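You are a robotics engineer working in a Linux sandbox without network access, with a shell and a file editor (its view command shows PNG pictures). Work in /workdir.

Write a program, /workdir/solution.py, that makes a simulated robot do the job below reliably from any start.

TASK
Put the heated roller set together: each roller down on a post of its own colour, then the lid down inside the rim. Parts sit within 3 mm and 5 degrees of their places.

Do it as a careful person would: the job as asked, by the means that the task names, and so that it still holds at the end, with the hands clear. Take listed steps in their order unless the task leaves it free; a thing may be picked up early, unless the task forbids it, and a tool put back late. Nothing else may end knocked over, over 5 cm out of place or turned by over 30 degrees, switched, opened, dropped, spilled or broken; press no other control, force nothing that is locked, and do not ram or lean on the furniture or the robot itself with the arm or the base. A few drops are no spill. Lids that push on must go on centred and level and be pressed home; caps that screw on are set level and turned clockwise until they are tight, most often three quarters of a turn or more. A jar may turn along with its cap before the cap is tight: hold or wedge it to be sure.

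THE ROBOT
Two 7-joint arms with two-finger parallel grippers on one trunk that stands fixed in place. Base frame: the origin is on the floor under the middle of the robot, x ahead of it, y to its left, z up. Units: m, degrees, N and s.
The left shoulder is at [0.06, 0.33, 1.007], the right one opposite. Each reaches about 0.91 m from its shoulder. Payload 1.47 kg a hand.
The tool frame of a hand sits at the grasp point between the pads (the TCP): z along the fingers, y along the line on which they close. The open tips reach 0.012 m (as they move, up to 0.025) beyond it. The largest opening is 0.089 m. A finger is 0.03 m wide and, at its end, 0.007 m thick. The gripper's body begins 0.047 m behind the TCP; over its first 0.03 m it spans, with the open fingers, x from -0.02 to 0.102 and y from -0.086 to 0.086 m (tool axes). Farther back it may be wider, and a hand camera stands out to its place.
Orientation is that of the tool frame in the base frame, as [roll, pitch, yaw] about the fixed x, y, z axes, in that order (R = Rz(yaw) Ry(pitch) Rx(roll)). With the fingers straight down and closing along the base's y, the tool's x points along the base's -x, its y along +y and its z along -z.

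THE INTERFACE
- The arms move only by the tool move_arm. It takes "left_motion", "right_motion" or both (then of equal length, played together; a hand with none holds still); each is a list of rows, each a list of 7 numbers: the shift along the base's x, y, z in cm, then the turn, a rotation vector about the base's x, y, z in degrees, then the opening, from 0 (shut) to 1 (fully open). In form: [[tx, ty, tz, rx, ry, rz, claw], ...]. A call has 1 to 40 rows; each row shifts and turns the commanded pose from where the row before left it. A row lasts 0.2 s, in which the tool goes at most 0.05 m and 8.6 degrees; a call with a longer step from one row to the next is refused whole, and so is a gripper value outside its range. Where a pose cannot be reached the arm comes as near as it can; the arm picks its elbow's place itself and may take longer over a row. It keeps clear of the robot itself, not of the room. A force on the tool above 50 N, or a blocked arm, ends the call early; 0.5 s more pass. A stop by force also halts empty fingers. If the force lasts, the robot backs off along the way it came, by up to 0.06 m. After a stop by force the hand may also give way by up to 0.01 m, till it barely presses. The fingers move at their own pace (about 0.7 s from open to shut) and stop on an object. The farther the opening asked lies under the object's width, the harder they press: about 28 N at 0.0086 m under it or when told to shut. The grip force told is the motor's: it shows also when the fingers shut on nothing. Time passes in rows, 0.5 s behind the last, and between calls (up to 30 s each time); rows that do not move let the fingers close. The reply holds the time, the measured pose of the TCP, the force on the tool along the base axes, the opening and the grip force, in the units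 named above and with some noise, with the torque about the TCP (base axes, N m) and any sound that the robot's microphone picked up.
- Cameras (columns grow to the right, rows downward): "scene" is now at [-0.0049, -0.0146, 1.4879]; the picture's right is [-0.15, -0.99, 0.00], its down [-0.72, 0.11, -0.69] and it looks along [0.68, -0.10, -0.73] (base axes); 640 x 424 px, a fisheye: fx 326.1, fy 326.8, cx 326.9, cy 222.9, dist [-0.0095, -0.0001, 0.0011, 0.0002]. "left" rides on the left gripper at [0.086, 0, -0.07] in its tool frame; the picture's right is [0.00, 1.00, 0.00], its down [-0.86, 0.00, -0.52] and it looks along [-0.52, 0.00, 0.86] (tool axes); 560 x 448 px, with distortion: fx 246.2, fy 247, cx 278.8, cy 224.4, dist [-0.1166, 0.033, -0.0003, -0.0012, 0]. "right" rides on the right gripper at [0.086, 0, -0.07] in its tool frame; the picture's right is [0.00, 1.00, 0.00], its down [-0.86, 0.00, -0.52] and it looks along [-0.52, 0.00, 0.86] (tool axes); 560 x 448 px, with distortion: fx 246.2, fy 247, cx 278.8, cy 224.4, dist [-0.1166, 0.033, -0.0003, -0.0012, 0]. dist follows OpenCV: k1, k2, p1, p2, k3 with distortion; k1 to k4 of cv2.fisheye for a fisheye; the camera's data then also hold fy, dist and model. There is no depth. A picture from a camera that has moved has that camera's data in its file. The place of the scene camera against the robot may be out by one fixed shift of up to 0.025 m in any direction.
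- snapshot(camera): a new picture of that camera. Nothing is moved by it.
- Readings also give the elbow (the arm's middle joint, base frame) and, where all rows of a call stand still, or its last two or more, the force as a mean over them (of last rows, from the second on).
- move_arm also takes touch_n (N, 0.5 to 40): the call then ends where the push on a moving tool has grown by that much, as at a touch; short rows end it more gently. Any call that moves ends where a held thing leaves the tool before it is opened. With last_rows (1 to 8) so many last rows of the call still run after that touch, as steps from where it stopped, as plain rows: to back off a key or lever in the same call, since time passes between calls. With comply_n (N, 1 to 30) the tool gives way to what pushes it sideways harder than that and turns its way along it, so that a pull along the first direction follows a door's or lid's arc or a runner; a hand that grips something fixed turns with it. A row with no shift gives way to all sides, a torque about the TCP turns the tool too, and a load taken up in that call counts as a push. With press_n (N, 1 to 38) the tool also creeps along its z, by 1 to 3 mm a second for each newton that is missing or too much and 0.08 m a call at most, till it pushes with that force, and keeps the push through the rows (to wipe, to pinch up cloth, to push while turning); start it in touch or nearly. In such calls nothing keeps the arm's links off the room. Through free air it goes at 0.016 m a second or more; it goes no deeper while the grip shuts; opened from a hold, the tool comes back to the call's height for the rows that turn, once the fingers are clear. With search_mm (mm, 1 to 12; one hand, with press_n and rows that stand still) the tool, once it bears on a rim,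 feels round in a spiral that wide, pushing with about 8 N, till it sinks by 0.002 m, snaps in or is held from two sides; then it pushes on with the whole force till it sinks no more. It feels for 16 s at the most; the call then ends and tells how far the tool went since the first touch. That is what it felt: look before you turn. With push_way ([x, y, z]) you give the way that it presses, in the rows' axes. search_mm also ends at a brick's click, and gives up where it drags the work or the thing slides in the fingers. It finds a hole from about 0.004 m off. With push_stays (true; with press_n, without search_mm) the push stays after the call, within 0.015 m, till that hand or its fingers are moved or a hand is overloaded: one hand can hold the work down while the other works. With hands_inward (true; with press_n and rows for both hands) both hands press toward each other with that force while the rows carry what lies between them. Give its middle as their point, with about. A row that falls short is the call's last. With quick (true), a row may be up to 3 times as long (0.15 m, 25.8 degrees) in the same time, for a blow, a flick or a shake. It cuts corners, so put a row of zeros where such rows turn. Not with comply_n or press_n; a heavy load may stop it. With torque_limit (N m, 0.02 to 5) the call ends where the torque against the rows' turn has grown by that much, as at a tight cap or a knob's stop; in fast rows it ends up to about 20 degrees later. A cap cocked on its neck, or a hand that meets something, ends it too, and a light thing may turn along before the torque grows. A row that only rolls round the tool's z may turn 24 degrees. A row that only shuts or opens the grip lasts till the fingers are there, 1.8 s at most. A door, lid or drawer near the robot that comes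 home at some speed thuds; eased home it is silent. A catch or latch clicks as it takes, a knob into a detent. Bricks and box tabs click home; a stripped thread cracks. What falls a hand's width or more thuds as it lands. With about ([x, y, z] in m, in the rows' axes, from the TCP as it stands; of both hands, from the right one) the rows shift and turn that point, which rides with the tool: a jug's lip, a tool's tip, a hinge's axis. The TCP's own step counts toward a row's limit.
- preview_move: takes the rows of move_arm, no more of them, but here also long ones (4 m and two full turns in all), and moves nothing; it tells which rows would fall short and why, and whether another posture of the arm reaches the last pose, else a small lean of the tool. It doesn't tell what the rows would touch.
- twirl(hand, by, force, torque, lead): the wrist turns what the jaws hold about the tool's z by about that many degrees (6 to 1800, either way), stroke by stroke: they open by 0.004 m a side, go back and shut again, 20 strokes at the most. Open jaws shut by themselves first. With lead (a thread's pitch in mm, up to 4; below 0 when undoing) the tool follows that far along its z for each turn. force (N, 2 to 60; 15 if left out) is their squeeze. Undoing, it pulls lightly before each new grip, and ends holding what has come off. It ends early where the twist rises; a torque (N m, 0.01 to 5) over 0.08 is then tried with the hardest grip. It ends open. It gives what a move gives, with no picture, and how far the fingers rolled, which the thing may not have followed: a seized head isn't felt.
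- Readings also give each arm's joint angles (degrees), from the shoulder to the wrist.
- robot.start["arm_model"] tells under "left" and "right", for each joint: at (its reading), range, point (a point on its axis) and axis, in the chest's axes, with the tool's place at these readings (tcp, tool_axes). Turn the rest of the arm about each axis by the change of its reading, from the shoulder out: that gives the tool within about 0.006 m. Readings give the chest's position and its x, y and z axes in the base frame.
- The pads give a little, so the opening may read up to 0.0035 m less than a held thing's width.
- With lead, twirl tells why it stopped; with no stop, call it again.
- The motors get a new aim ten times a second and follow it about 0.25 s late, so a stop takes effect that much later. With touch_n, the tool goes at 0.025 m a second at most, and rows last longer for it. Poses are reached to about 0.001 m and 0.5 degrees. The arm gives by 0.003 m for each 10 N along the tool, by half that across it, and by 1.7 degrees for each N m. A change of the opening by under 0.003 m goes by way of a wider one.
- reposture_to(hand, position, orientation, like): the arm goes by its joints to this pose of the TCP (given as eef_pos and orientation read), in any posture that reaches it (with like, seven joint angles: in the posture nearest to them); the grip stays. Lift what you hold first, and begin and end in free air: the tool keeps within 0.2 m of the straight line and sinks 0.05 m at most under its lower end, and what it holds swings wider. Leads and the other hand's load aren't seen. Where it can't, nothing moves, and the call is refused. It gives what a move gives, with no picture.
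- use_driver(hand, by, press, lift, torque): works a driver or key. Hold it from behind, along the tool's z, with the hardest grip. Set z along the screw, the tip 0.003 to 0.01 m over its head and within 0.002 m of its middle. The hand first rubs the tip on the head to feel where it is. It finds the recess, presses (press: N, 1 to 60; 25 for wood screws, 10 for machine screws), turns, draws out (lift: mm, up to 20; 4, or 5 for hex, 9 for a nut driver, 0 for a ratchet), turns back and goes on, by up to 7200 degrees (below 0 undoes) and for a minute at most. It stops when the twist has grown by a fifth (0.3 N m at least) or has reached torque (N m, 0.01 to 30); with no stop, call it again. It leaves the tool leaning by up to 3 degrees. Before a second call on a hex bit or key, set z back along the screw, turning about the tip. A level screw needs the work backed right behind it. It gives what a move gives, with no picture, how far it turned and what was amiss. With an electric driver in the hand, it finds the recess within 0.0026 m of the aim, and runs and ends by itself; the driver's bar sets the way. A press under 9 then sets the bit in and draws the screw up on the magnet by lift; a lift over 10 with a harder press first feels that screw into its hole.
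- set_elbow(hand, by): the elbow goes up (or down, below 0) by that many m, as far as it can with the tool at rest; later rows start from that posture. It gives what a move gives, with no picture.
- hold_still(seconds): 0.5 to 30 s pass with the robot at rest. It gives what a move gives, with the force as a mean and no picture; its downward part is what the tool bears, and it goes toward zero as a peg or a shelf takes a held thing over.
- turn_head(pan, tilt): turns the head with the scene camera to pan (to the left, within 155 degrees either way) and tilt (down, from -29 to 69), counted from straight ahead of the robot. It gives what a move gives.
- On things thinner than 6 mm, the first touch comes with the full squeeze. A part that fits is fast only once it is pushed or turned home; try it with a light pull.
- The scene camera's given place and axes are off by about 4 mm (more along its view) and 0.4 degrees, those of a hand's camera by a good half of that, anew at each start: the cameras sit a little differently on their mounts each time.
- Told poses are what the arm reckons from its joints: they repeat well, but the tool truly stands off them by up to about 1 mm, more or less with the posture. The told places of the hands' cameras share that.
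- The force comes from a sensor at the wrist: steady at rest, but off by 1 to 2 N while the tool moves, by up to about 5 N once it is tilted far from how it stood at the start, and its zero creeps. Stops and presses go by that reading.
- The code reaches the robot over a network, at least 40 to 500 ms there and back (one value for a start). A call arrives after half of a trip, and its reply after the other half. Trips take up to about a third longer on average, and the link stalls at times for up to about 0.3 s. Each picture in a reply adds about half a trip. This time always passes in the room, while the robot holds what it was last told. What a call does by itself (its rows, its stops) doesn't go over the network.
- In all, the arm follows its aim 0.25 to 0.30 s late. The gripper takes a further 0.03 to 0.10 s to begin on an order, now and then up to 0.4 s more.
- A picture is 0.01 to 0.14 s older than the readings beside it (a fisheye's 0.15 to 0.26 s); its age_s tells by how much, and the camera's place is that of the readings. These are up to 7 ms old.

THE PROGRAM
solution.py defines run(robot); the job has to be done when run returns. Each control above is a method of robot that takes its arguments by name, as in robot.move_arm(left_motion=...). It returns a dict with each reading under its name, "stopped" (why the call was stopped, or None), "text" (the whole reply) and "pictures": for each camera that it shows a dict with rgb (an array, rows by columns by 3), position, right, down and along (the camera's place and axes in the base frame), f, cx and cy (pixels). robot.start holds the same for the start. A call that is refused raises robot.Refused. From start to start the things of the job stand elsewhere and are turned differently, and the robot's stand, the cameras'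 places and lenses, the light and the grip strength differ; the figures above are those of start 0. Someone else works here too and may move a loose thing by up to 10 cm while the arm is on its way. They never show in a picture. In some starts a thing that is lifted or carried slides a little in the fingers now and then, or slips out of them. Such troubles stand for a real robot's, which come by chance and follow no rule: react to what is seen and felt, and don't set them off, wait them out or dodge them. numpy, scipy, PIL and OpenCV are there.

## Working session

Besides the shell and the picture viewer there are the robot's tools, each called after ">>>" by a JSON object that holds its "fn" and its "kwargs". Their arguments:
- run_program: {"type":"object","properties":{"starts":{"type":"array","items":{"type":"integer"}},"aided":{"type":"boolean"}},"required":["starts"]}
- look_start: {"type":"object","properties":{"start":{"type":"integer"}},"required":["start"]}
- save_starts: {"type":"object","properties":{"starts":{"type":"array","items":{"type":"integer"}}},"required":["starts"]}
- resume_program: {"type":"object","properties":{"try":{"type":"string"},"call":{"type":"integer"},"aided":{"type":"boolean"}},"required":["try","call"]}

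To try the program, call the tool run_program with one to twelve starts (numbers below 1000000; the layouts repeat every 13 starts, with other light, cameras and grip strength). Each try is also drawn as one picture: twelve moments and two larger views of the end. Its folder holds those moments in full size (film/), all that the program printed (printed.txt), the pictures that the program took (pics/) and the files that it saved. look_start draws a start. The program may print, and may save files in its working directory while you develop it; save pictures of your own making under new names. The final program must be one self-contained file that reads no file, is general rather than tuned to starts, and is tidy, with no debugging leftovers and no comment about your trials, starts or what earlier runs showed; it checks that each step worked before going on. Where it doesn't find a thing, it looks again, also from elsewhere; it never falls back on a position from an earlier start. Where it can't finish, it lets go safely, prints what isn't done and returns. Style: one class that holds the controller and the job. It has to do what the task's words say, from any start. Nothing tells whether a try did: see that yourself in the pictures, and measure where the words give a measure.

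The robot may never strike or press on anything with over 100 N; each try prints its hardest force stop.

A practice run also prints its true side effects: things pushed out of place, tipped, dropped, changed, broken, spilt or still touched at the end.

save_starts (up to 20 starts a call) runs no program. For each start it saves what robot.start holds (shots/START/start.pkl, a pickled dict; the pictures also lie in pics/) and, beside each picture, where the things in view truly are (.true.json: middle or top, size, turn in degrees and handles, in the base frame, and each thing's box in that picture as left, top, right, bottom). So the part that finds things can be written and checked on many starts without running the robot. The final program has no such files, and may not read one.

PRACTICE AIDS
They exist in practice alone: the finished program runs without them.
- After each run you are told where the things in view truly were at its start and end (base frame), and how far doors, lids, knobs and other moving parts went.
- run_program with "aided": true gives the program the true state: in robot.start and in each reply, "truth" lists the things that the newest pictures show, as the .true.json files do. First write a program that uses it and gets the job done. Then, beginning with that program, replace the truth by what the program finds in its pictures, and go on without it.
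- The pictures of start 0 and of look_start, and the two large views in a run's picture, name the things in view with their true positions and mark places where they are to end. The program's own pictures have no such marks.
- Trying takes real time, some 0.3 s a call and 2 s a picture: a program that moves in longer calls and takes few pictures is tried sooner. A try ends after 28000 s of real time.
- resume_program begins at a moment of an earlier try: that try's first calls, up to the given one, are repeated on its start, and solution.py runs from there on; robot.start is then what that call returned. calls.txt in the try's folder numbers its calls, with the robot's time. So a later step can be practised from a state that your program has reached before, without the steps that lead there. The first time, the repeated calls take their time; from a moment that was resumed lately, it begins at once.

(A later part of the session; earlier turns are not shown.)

View /workdir/m.png

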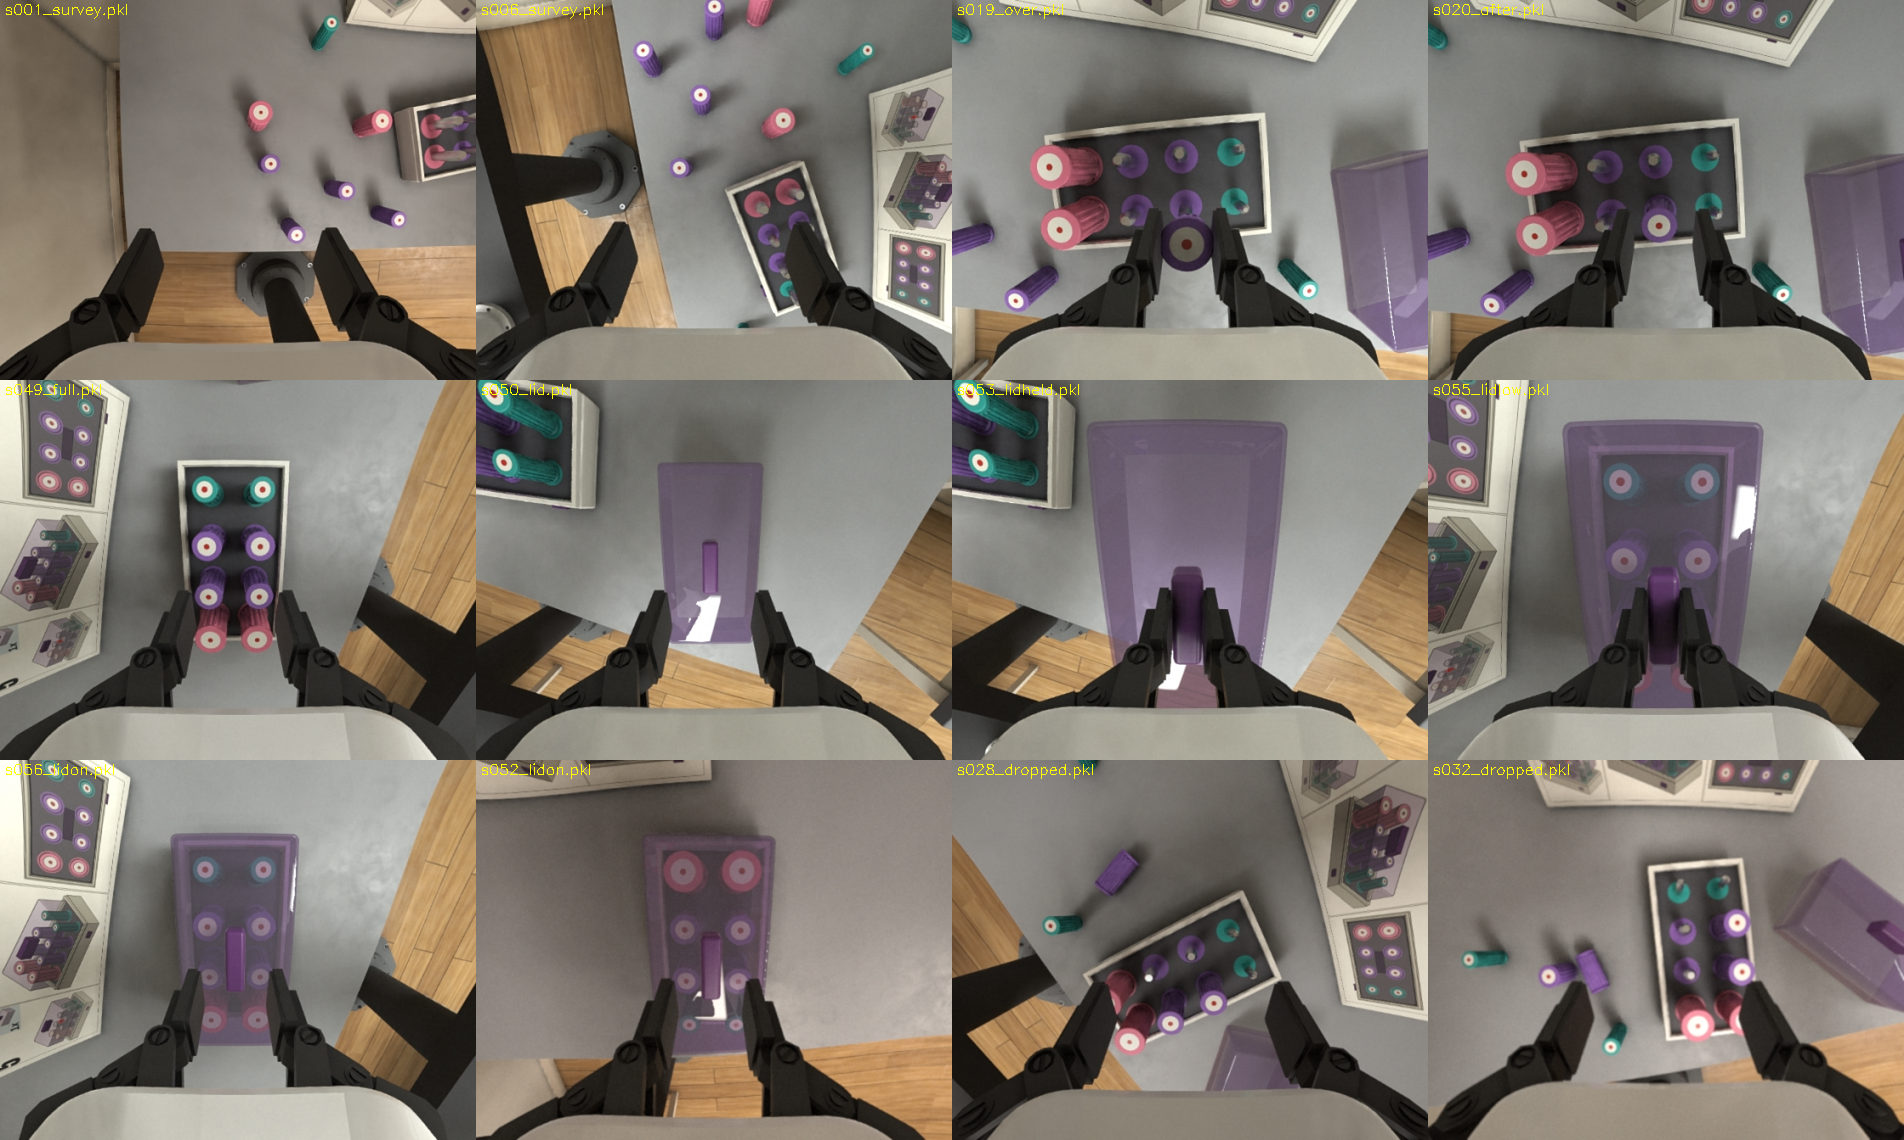

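```bash
cd /workdir && ls && cat src/a_geometry.py
```

```text
T.py
aided.py
cam.py
ex_base.py
m.png
m0.png
m1.png
m2.png
mont.py
pics
runs
shots
solution.py
src
start0
t1.py
t2.py
t3.py
t4.py
tab.py
"""Puts the heated roller set together: rollers onto their posts, then the lid into the rim.

Lengths are in metres and angles in degrees. A pose is a pair (origin, axes) in the base frame.
The origin of every part is the middle of its underside, and its z axis points up through it.
"""
from types import SimpleNamespace

import cv2
import numpy as np
from scipy.optimize import least_squares
from scipy.spatial.transform import Rotation

UP = np.array([0.0, 0.0, 1.0])

# The parts. The rollers are listed in the order of the leaflet.
RADIUS = {'large': 0.019, 'medium': 0.0155, 'small': 0.0125}
CAP_SHARE, DOT_RADIUS = 0.62, 0.003
ROLLER_HEIGHT = 0.063
POSTS = [(kind, np.array([u, v, 0.042]))
         for kind, u in (('large', -0.084), ('medium', -0.028), ('medium', 0.028), ('small', 0.084))
         for v in (-0.028, 0.028)]
POST_RADIUS = {'large': 0.010, 'medium': 0.007, 'small': 0.005}
DISC_MARGIN = 0.003
DECK, RIM_TOP, POST_TOP = 0.042, 0.048, 0.090
HEATER_HALF = np.array([0.125, 0.070])
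RIM_INNER, RIM_OUTER = np.array([0.117, 0.061]), np.array([0.122, 0.066])
LID_HALF, LID_HEIGHT = np.array([0.115, 0.059]), 0.078
HANDLE_HALF, HANDLE_TOP = np.array([0.030, 0.009]), 0.098

# Colours as (log red/green, log blue/green) against grey, and as weights on red, green and blue.
CHROMA = {'large': (0.60, 0.17), 'medium': (0.33, 0.55), 'small': (-0.95, -0.06), 'lid': (0.11, 0.17)}
TINT = {'large': (1, -1, 0), 'medium': (0.4, -1, 0.6), 'small': (-1, 0.6, 0.4), 'lid': (0.4, -1, 0.6)}
WHITE = {'large': (0, 1, 0), 'medium': (0, 1, 0), 'small': (1, 0, 0)}
BRIGHT = np.full(3, 1 / 3)

# The robot.
OTHER = {'left': 'right', 'right': 'left'}
SIDE = {'left': 1, 'right': -1}
OPENING = 0.0889
ARM_LENGTH, WRIST_BACK, WRIST_ASIDE = 0.645, 0.2467, 0.076


# ---------------------------------------------------------------- geometry

def unit(v):
    return v / np.maximum(np.linalg.norm(v, axis=-1, keepdims=True), 1e-12)


def wrap(angle, period=360.0):
    return (angle + period / 2) % period - period / 2


def bearing(v):
    return np.degrees(np.arctan2(v[1], v[0]))


def lean(axis):
    """Angle between a direction and the vertical."""
    return np.degrees(np.arccos(np.clip(axis[2], -1, 1)))


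def apart(a, b):
    """Horizontal distance."""
    return np.linalg.norm(np.asarray(a)[..., :2] - np.asarray(b)[..., :2], axis=-1)


def at_height(point, z):
    return np.array([point[0], point[1], z])


def yawed(angle):
    c, s = np.cos(np.radians(angle)), np.sin(np.radians(angle))
    return np.array([[c, -s, 0], [s, c, 0], [0, 0, 1]])


def turn_between(a, b):
    """The smallest rotation that takes direction a to direction b."""
    return Rotation.align_vectors([b], [a])[0].as_matrix()


def placed(pose, points):
    return pose[0] + np.asarray(points) @ pose[1].T


def compose(a, b):
    return placed(a, b[0]), a[1] @ b[1]


def inverse(pose):
    return -pose[1].T @ pose[0], pose[1].T


def grid(xs, ys, zs):
    return np.array(np.meshgrid(xs, ys, zs), float).reshape(3, -1).T


def box(half, low, high):
    return grid([-half[0], half[0]], [-half[1], half[1]], [low, high])


def circle(radius, z, count):
    """Points and anticlockwise tangents of a level circle."""
    a = np.arange(count) * 2 * np.pi / count
    c, s = np.cos(a), np.sin(a)
    return np.c_[radius * c, radius * s, np.full(count, z)], np.c_[-s, c, 0 * a]


def rectangle(half, z, spacing, corner):
    """Points and anticlockwise tangents of a level rectangle, its corners left out."""
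    points, tangents = [], []
    for side in range(4):
        across, along = half[side % 2], half[1 - side % 2] - corner
        t = np.linspace(-along, along, int(2 * along / spacing) + 2)
        points.append(grid([across], t, [z]) @ yawed(90 * side).T)
        tangents.append(np.tile(yawed(90 * side)[:, 1], (len(t), 1)))
    return np.vstack(points), np.vstack(tangents)


def roller_corners(kind):
    return np.vstack([circle(RADIUS[kind], z, 20)[0] for z in (0, ROLLER_HEIGHT)])


def hand_axes(heading, tilt):
    """Tool axes with the fingers leaning from straight down towards the heading, camera ahead."""
    c, s = np.cos(np.radians(tilt)), np.sin(np.radians(tilt))
    return yawed(heading) @ np.array([[c, 0, s], [0, -1, 0], [s, 0, -c]])


def tip_length(width):
    """How far the fingertips reach beyond the TCP at this opening."""
    return 0.025 - 0.013 * (max(width - 0.01, 0) / 0.079) ** 2


def tip_depth(width, tilt):
    """How far the lowest corner of a fingertip lies under the TCP."""
    return tip_length(width) * np.cos(np.radians(tilt)) + 0.015 * abs(np.sin(np.radians(tilt)))


def finger_parts(width):
    """Convex pieces of both fingers, as points on their surface in the tool frame."""
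    y, z, span = width / 2, tip_length(width), np.linspace
    parts = [grid(span(-0.015, 0.015, 5), [y, y + 0.007], span(z - 0.040, z, 6)),
             grid(span(-0.009, 0.009, 3), [y + 0.007, y + 0.013], span(z - 0.045, z - 0.009, 5)),
             grid(span(-0.016, 0.016, 3), [y, y + 0.017], [z - 0.070, z - 0.052, z - 0.040]),
             np.vstack([grid([-0.008, 0.008], [y + 0.017 + 0.032 * t],
                             [z - 0.043 - 0.027 * t, z - 0.058 - 0.027 * t]) for t in span(0, 1, 4)])]
    return parts + [part * [1, -1, 1] for part in parts]


def hand_points(width):
    """Points on the surface of the fingers, gripper body, plug, camera and wrist."""
    span = np.linspace
    return np.vstack(finger_parts(width) + [
        grid(span(-0.022, 0.022, 3), span(-0.054, 0.054, 9), [-0.047]),
        grid([-0.033, 0.033], span(-0.054, 0.054, 9), [-0.060]),
        grid([-0.042, 0.042], span(-0.05, 0.05, 7), span(-0.08, -0.26, 10)),
        grid([-0.060, -0.045], [-0.02, 0, 0.02], span(-0.075, -0.135, 5)),
        grid([0.066, 0.085, 0.104], [-0.02, 0, 0.02], [-0.100, -0.075, -0.055])])


def clearance(points, obstacles):
    """Least distance from each set of points to prisms (pose, half sides, rounding, top height)."""
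    least = np.full(points.shape[:-1], 1.0)
    for (origin, axes), half, rounding, top in obstacles:
        q = np.abs((points[..., :2] - origin[:2]) @ axes[:2, :2]) - half
        beside = np.linalg.norm(np.maximum(q, 0), axis=-1) + np.minimum(q.max(-1), 0) - rounding
        over = points[..., 2] - top
        outside = np.hypot(np.maximum(beside, 0), np.maximum(over, 0))
        least = np.minimum(least, outside + np.minimum(np.maximum(beside, over), 0))
    return least.min(-1)
```

```bash
cd /workdir && cat src/b_pictures.py && cat T.py && cat t4.py
```

```text
# ---------------------------------------------------------------- pictures

def grey_of(rgb):
    """The picture's colour cast: red, green and blue of its commonest neutral tone."""
    pixels = cv2.blur(rgb.astype(np.float32), (3, 3))[:300:3, ::3].reshape(-1, 3)
    pixels = pixels[(pixels.min(1) > 40) & (pixels.max(1) < 245)]
    chroma = np.log(pixels[:, [0, 2]] / pixels[:, [1]])
    counts, edges, _ = np.histogram2d(*chroma.T, bins=35, range=[[-0.35, 0.35]] * 2)
    peak = np.unravel_index(cv2.GaussianBlur(counts, (0, 0), 1).argmax(), counts.shape)
    near = np.linalg.norm(chroma - edges[list(peak)] - 0.01, axis=1) < 0.05
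    red, blue = np.exp(np.median(chroma[near], axis=0))
    return np.array([red, 1, blue], np.float32)


def make_view(picture, hand, tool, width, grey):
    """A hand camera's picture, balanced for colour, with its geometry and a mask of the hand."""
    rgb = picture['rgb'].astype(np.float32) / grey
    rgb /= np.median(rgb[:260:4, ::4, 1])
    soft = cv2.GaussianBlur(rgb, (0, 0), 0.7) + 0.03
    u, _, vt = np.linalg.svd(np.array([picture['right'], picture['down'], picture['along']]).T)
    view = SimpleNamespace(
        hand=hand, tool=tool, told=(np.array(picture['position'], float), u @ vt), rgb=rgb,
        tone=np.log(np.dstack([soft[..., 0] / soft[..., 1], soft[..., 2] / soft[..., 1], soft.mean(2)])),
        focal=np.array([picture['f'], picture['fy']]), middle=np.array([picture['cx'], picture['cy']]),
        dist=np.array(picture['dist'], float))
    view.pose = view.told
    view.free = np.zeros(rgb.shape[:2], np.float32)
    view.free[2:int(view.middle[1] + 0.63 * view.focal[1]), 2:-2] = 1
    view.free *= 1 - cover(view, [placed(tool, part) for part in finger_parts(width)], 7)
    return view


def nudged(pose, change):
    """The pose shifted along and turned (in radians) about its own axes."""
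    return compose(pose, (change[:3], Rotation.from_rotvec(change[3:]).as_matrix()))


def project(view, points, pose=None):
    origin, axes = pose or view.pose
    q = (np.asarray(points) - origin) @ axes
    x, y = (q[..., i] / np.maximum(q[..., 2], 1e-3) for i in (0, 1))
    k1, k2, p1, p2, k3 = view.dist
    r2 = np.minimum(x * x + y * y, 4.0)
    radial = 1 + r2 * (k1 + r2 * (k2 + r2 * k3))
    u = x * radial + 2 * p1 * x * y + p2 * (r2 + 2 * x * x)
    v = y * radial + 2 * p2 * x * y + p1 * (r2 + 2 * y * y)
    pixels = np.clip(np.stack([u, v], -1) * view.focal + view.middle, -2000, 2000)
    return np.where(q[..., 2:] > 1e-3, pixels, -2000.0)


def on_level(view, pixels, z):
    """Where the rays of these pixels meet the level plane at height z."""
    flat = ((np.asarray(pixels, float) - view.middle) / view.focal).reshape(-1, 1, 2)
    flat = cv2.undistortPointsIter(flat, np.eye(3), view.dist, None, None, (cv2.TERM_CRITERIA_COUNT, 30, 0))
    rays = np.c_[flat[:, 0], np.ones(len(flat))] @ view.pose[1].T
    return view.pose[0] + rays * ((z - view.pose[0][2]) / np.minimum(rays[:, 2:], -0.05))


def sample(image, pixels):
    """Bilinear values of an image; zero outside it."""
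    flat = pixels.reshape(-1, 2).astype(np.float32)
    padded = np.vstack([flat, np.zeros((1024 - len(flat) % 1024, 2), np.float32)]).reshape(-1, 1024, 2)
    values = cv2.remap(image, padded, None, cv2.INTER_LINEAR)
    return values.reshape(-1, *image.shape[2:])[:len(flat)].reshape(pixels.shape[:-1] + image.shape[2:])


def hull(view, corners):
    """The outline in the picture of a convex body, bent as the lens bends it."""
    q = (corners - view.pose[0]) @ view.pose[1]
    ahead = q[:, 2] > 0.01
    if ahead.sum() < 3:
        return np.full((3, 2), -2000, np.float32)
    order = cv2.convexHull((q[ahead, :2] / q[ahead, 2:]).astype(np.float32), returnPoints=False).ravel()
    loop = corners[ahead][order]
    steps = np.linspace(loop, np.roll(loop, -1, 0), 6, endpoint=False, axis=1)
    return project(view, steps.reshape(-1, 3)).astype(np.float32)


def cover(view, bodies, margin=0):
    """Mask of the pixels that these convex bodies take up, grown by a margin in pixels."""
    mask = np.zeros(view.rgb.shape[:2], np.uint8)
    for corners in bodies:
        cv2.fillPoly(mask, [np.round(hull(view, corners) * 8).astype(np.int32)], 1, shift=3)
    if margin:
        mask = cv2.dilate(mask, cv2.getStructuringElement(cv2.MORPH_ELLIPSE, (2 * margin + 1,) * 2))
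    return mask.astype(np.float32)


def likeness(tone, kind):
    """How much of a part's colour these tones have: 0 for grey or another hue, 1 for all of it."""
    colour = np.array(CHROMA[kind])
    along = tone[..., :2] @ colour / (colour @ colour)
    across = np.abs(tone[..., :2] @ (colour[::-1] * [1, -1])) / (colour @ colour)
    return np.clip(along - 2 * np.maximum(across - 0.25 * along, 0), 0, 1.5).astype(np.float32)


def edges(shape, weights):
    """Edge points, tangents, and colour weights under which the inside is the lighter side."""
    return np.c_[shape[0], shape[1], np.tile(weights, (len(shape[0]), 1))]


def on_silhouette(view, pose, outline, corners):
    """Which edge points lie on the outline that a convex body has in the picture."""
    contour = hull(view, placed(pose, corners))
    pixels = project(view, placed(pose, outline[:, :3]))
    return np.array([cv2.pointPolygonTest(contour, tuple(p), True) < 0.8 for p in pixels.tolist()])


def find_edges(view, pose, outline, reach):
    """Searches across each predicted edge point for the step in colour that belongs to it."""
    points = placed(pose, outline[:, :3])
    pixels = project(view, points)
    along = unit(project(view, points + outline[:, 3:6] @ pose[1].T * 1e-3) - pixels)
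    outward = along[:, ::-1] * [-1, 1]
    limit = np.maximum(reach * view.focal[0] / np.linalg.norm(points - view.pose[0], axis=1), 2.0)
    offsets = np.arange(-2 * np.ceil(limit.max()) - 3, 2 * np.ceil(limit.max()) + 4) / 2
    line = pixels[:, None] + offsets[:, None] * outward[:, None]
    colours = sum(sample(view.rgb, line + k * along[:, None]) for k in (-1, 0, 1)) / 3
    profile = np.einsum('nsc,nc->ns', colours, outline[:, 6:9])
    step = (profile[:, :-4] - profile[:, 4:]) / (colours[:, 2:-2].mean((1, 2))[:, None] + 0.1)
    offsets = offsets[2:-2]
    score = step * (1 - 0.5 * (offsets / limit[:, None]) ** 2) * (np.abs(offsets) <= limit[:, None])
    best = np.clip(score.argmax(1), 1, len(offsets) - 2)
    before, peak, after = (step[np.arange(len(best)), best + k] for k in (-1, 0, 1))
    shift = np.clip((before - after) / np.minimum(before - 2 * peak + after, -1e-6) / 4, -0.5, 0.5)
    found = pixels + (offsets[best] + shift)[:, None] * outward
    return found, outward, (peak > 0.025) & (sample(view.free, found) > 0.9), limit


def fit_pose(views, pose, spread, reaches, outline_in):
    """Moves a part's pose till its edges lie on those in the pictures.

    spread: how far the pose may be off (three shifts, three turns in degrees, in its own axes).
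    outline_in(view, pose): the edges of the part that this view can see.
    Returns the pose, which edge points agree with it, and how uncertain its six numbers remain.
    """
    spread = np.r_[spread[:3], np.radians(spread[3:])]
    x, agree, local, information = np.zeros(6), np.zeros(0, bool), np.zeros((0, 9)), np.eye(6)
    for reach in reaches:
        guess, seen = nudged(pose, x * spread), []
        for view in views:
            outline = outline_in(view, guess)
            outline = outline[sample(view.free, project(view, placed(guess, outline[:, :3]))) > 0.9]
            if len(outline):
                seen.append((view, outline, *find_edges(view, guess, outline, reach)))
        if not seen:
            break

        def misses(change):
            trial = nudged(pose, change * spread)
            return np.concatenate([((project(view, placed(trial, outline[:, :3])) - found) * outward).sum(1)
                                   for view, outline, found, outward, _, _ in seen])

        local, clear, limit = (np.concatenate([s[i] for s in seen]) for i in (1, 4, 5))
        for softness in (1.0, 0.5, 0.3, 0.2):
            miss = misses(x)
            slope = np.array([(misses(x + 1e-3 * e) - miss) / 1e-3 for e in np.eye(6)]).T
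            weight = clear / (1 + (miss / (softness * limit)) ** 2) ** 2
            information = slope.T @ (slope * weight[:, None]) + np.eye(6)
            x = x - np.linalg.solve(information, slope.T @ (weight * miss) + x)
        agree = clear & (np.abs(misses(x)) < 1.0)
    return SimpleNamespace(pose=nudged(pose, x * spread), agree=agree, outline=local,
                           share=agree.mean() if len(agree) else 0.0,
                           doubt=np.sqrt(np.diag(np.linalg.inv(information))) * spread)


def cap_outline(kind):
    return np.vstack([edges(circle(CAP_SHARE * RADIUS[kind], ROLLER_HEIGHT, 32), WHITE[kind]),
                      edges(circle(DOT_RADIUS, ROLLER_HEIGHT, 10), (0, -1, 0))])


def cap_score(view, centres, axes, kind):
    """How much the discs at these centres look like a cap: a red dot in white in a coloured ring."""
    ring = circle(RADIUS[kind], 0, 12)[0] @ axes.T
    white, collar = (sample(view.tone, project(view, centres[..., None, :] + share * ring))
                     for share in (0.44, 0.81))
    dot = sample(view.tone, project(view, centres))
    coloured = np.percentile(likeness(collar, kind) - likeness(white, kind), 20, axis=-1)
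    red = dot[..., 0] - np.median(white[..., 0], axis=-1)
    lighter = np.median(white[..., 2] - collar[..., 2], axis=-1)
    return coloured * (red > 0.15) * (lighter > 0.03)


def red_dots(view):
    """Pixels that are redder than what lies around them."""
    red = view.tone[..., 0]
    blob = np.max([cv2.GaussianBlur(red, (0, 0), s) - cv2.GaussianBlur(red, (0, 0), 2 * s)
                   for s in (1.0, 1.8, 3.2)], axis=0)
    peaks = (blob == cv2.dilate(blob, np.ones((5, 5)))) & (blob > 0.04) & (view.free > 0) & (red > 0.15)
    return np.argwhere(peaks)[:, ::-1].astype(float)


def find_caps(view, heights):
    """The level roller caps in a picture, each tried at these heights and then fitted."""
    dots, caps = red_dots(view), []
    if not len(dots):
        return caps
    centres = np.array([on_level(view, dots, z) for z in heights])
    for kind in RADIUS:
        score = cap_score(view, centres, np.eye(3), kind)
        outline = cap_outline(kind)
        for i in np.argsort(-score.max(0)):
            centre = centres[score[:, i].argmax(), i]
            if score[:, i].max() < 0.25:
                break
            if any(np.linalg.norm(cap.pixel - dots[i]) < cap.size for cap in caps):
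                continue
            axes = turn_between(UP, unit(view.pose[0] - centre))
            fit = fit_pose([view], (centre, axes), (0.003, 0.003, 0.03, 1e-3, 1e-3, 1e-3), (0.003, 0.0015),
                           lambda *_: np.c_[(outline[:, :3] - ROLLER_HEIGHT * UP) @ axes,
                                            outline[:, 3:6] @ axes, outline[:, 6:]])
            distance = np.linalg.norm(fit.pose[0] - view.pose[0])
            if fit.agree.sum() >= 28 and distance < 0.6:
                caps.append(SimpleNamespace(kind=kind, view=view, pixel=project(view, fit.pose[0]),
                                            centre=fit.pose[0], size=RADIUS[kind] * view.focal[0] / distance))
    return caps


def caps_at(view, z):
    """The caps whose size in the picture fits height z, with their centres put at that height."""
    drop = view.pose[0][2] - z
    caps = [cap for cap in find_caps(view, [z]) if abs(cap.centre[2] - z) < 0.12 * drop]
    for cap in caps:
        cap.centre = on_level(view, cap.pixel, z)[0]
    return caps


def group_caps(caps):
    """Sorts the caps seen in several pictures by the roller that they belong to."""
    groups = []
    for cap in sorted(caps, key=lambda cap: -cap.size / RADIUS[cap.kind]):
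        near = [g for g in groups if g[0].kind == cap.kind and apart(g[0].centre, cap.centre) < 0.018]
        if near:
            near[0].append(cap)
        else:
            groups.append([cap])
    return groups


def calibrate(views, groups, z):
    """Finds how the cameras sit on their mounts, and the caps' height, from caps seen many ways."""
    hands = list(SIDE)
    seen = [[(i, cap.pixel) for i, group in enumerate(groups) for cap in group if cap.view is view]
            for view in views]
    mount_spread = np.array([0.0025] * 3 + [np.radians(0.25)] * 3)
    starts = np.array([at_height(group[0].centre, z) for group in groups])

    def misses(x):
        mounts, slips, shifts = np.split(x[1:], [12, 12 + 3 * len(views)])
        centres = starts + 0.001 * np.c_[shifts.reshape(-1, 2), np.full(len(groups), x[0])]
        out = [mounts, slips]
        for view, slip, caps in zip(views, slips.reshape(-1, 3), seen):
            origin, axes = nudged(view.told, mounts.reshape(2, 6)[hands.index(view.hand)] * mount_spread)
            if caps:
                pixels = project(view, centres[[i for i, _ in caps]], (origin + 0.0004 * slip, axes))
                out.append((pixels - [pixel for _, pixel in caps]).ravel() / 0.25)
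        return np.concatenate(out)

    x = np.zeros(13 + 3 * len(views) + 2 * len(groups))
    x = least_squares(misses, x, loss='soft_l1', f_scale=2.0, max_nfev=60).x
    return dict(zip(hands, x[1:13].reshape(2, 6) * mount_spread)), z + 0.001 * x[0]


import glob,pickle,time,sys
exec(''.join(open(f).read() for f in sorted(glob.glob('/workdir/src/[a-c]_*.py'))))
np.set_printoptions(precision=2,suppress=True,linewidth=200)
class Run:
    def __init__(s,d):
        s.d=d; s.files=sorted(glob.glob(d+'/s[0-9]*.pkl')); s.grey={}; s.mount={'left':np.zeros(6),'right':np.zeros(6)}
        try: s.mount,s.table,s.grey=pickle.load(open(d+'/cal.pk','rb'))
        except Exception: pass
    def view(s,f):
        d=pickle.load(open(f,'rb')); h=d['hand']; n=d['now']; p=d['pictures'][h]
        if h not in s.grey: s.grey[h]=grey_of(p['rgb'])
        v=make_view(p,h,(np.array(n[h+'_eef_pos']),Rotation.from_euler('xyz',n[h+'_orientation'],degrees=True).as_matrix()),n[h+'_width'],s.grey[h])
        v.pose=nudged(v.told,s.mount[h]); v.truth=d.get('truth'); v.raw=p['rgb']; v.f=f; v.width=n[h+'_width']; return v
    def views(s,tag): return [s.view(f) for f in s.files if f.endswith('_'+tag+'.pkl')]
from T import *
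import matplotlib; matplotlib.use('Agg'); import matplotlib.pyplot as plt
def discs(): return np.vstack([edges((circle(RADIUS[k]+DISC_MARGIN,0,28)[0]+p,circle(1,0,28)[1]),TINT[k]) for k,p in POSTS])
fig,ax=plt.subplots(2,4,figsize=(18,9)); ax=ax.ravel(); D=[[] for _ in range(8)]; rad={k:[] for k in RADIUS}; zs=[]
for d in ['runs/006_start0']+[f'runs/007_start{i}' for i in (1,5,6,7,8,9,10)]:
    r=Run(d); V=r.views('survey')+r.views('after')[:2]+r.views('over')[:2]
    t=[t for v in V for t in v.truth if t['name']=='roller heater'][0]
    pose=(at_height(t['centre'],r.table)+yawed(t['yaw'])@[0,0.0015,0],yawed(t['yaw']))
    for v in V:
        o=discs(); posts=[placed(pose,p+np.vstack([circle(POST_RADIUS[k],z,10)[0] for z in (0,0.048)])) for k,p in POSTS]
        v.free=v.free*(1-cover(v,posts,2))
        f=fit_pose([v],pose,(.004,.004,.004,.2,.2,2),(.004,.002,.001),lambda *_:o)
        if f.agree.sum()<110: continue
        zs.append(f.pose[0][2]-r.table)
        P=f.pose
        for k in RADIUS:
            oo=o[np.repeat([kk==k for kk,_ in POSTS],28)]; fo,ow,ok,_=find_edges(v,P,oo,.002); px=project(v,placed(P,oo[:,:3]))
            sc=np.linalg.norm(project(v,placed(P,oo[:,:3]+np.cross(oo[:,3:6],UP)*1e-3))-px,axis=1)
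            if ok.sum()>20: rad[k].append(np.median((((fo-px)*ow).sum(1)/sc)[ok]))
        cam=placed(inverse(P),v.pose[0])
        for j,(half,z,sg) in enumerate(((RIM_INNER,RIM_TOP,-1),(RIM_OUTER,RIM_TOP,1))):
            oo=edges(rectangle(half,z,0.02,0.015),BRIGHT*sg); fo,ow,ok,_=find_edges(v,P,oo,.005)
            W=placed(inverse(P),on_level(v,fo,P[0][2]+z)); n=np.cross(oo[:,3:6],UP)
            off=((W-oo[:,:3])*n).sum(1)*1e3; tan=((oo[:,:3]-cam)*n).sum(1)/(cam[2]-z); end=np.abs(n[:,0])>.5
            for e in (0,1): D[j*2+e]+=list(zip(tan[ok&(end==e)],off[ok&(end==e)]))
    V=r.views('lid')+r.views('lid2')+r.views('survey')[4:6]
    t=[t for v in V for t in v.truth if t['name']=='heater lid'][0]; pose=(at_height(t['centre'],r.table),yawed(t['yaw']))
    o=edges(rectangle(LID_HALF,LID_HEIGHT,0.01,0.012),TINT['lid']); cor=box(LID_HALF,0,LID_HEIGHT)
    oi=lambda v,p:o[on_silhouette(v,p,o,cor)]
    f=fit_pose(V,pose,(.004,.004,1e-5,.01,.01,2),(.006,.003,.002),oi); P=f.pose
    for v in V:
        cam=placed(inverse(P),v.pose[0])
        for j,(half,z,cor) in enumerate(((LID_HALF,LID_HEIGHT,box(LID_HALF,0,LID_HEIGHT)),(HANDLE_HALF,HANDLE_TOP,box(HANDLE_HALF,LID_HEIGHT,HANDLE_TOP)))):
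            oo=edges(rectangle(half,z,0.01,0.012 if j==0 else 0.005),TINT['lid']); oo=oo[on_silhouette(v,P,oo,cor)]
            fo,ow,ok,_=find_edges(v,P,oo,.005)
            W=placed(inverse(P),on_level(v,fo,P[0][2]+z)); n=np.cross(oo[:,3:6],UP)
            off=((W-oo[:,:3])*n).sum(1)*1e3; tan=((oo[:,:3]-cam)*n).sum(1)/(cam[2]-z); end=np.abs(n[:,0])>.5
            for e in (0,1): D[4+j*2+e]+=list(zip(tan[ok&(end==e)],off[ok&(end==e)]))
for a,dd,n in zip(ax,D,['inner long','inner end','outer long','outer end','lid long','lid end','handle long','handle end']):
    dd=np.array(dd); a.plot(dd[:,0],dd[:,1],'.',ms=2); a.set_title(n); a.grid(); a.set_xlim(-1.3,1.3); a.set_ylim(-6,6)
plt.tight_layout(); plt.savefig('m.png',dpi=80); print({k:np.median(x) for k,x in rad.items()},np.percentile(zs,[10,50,90])*1e3)
```

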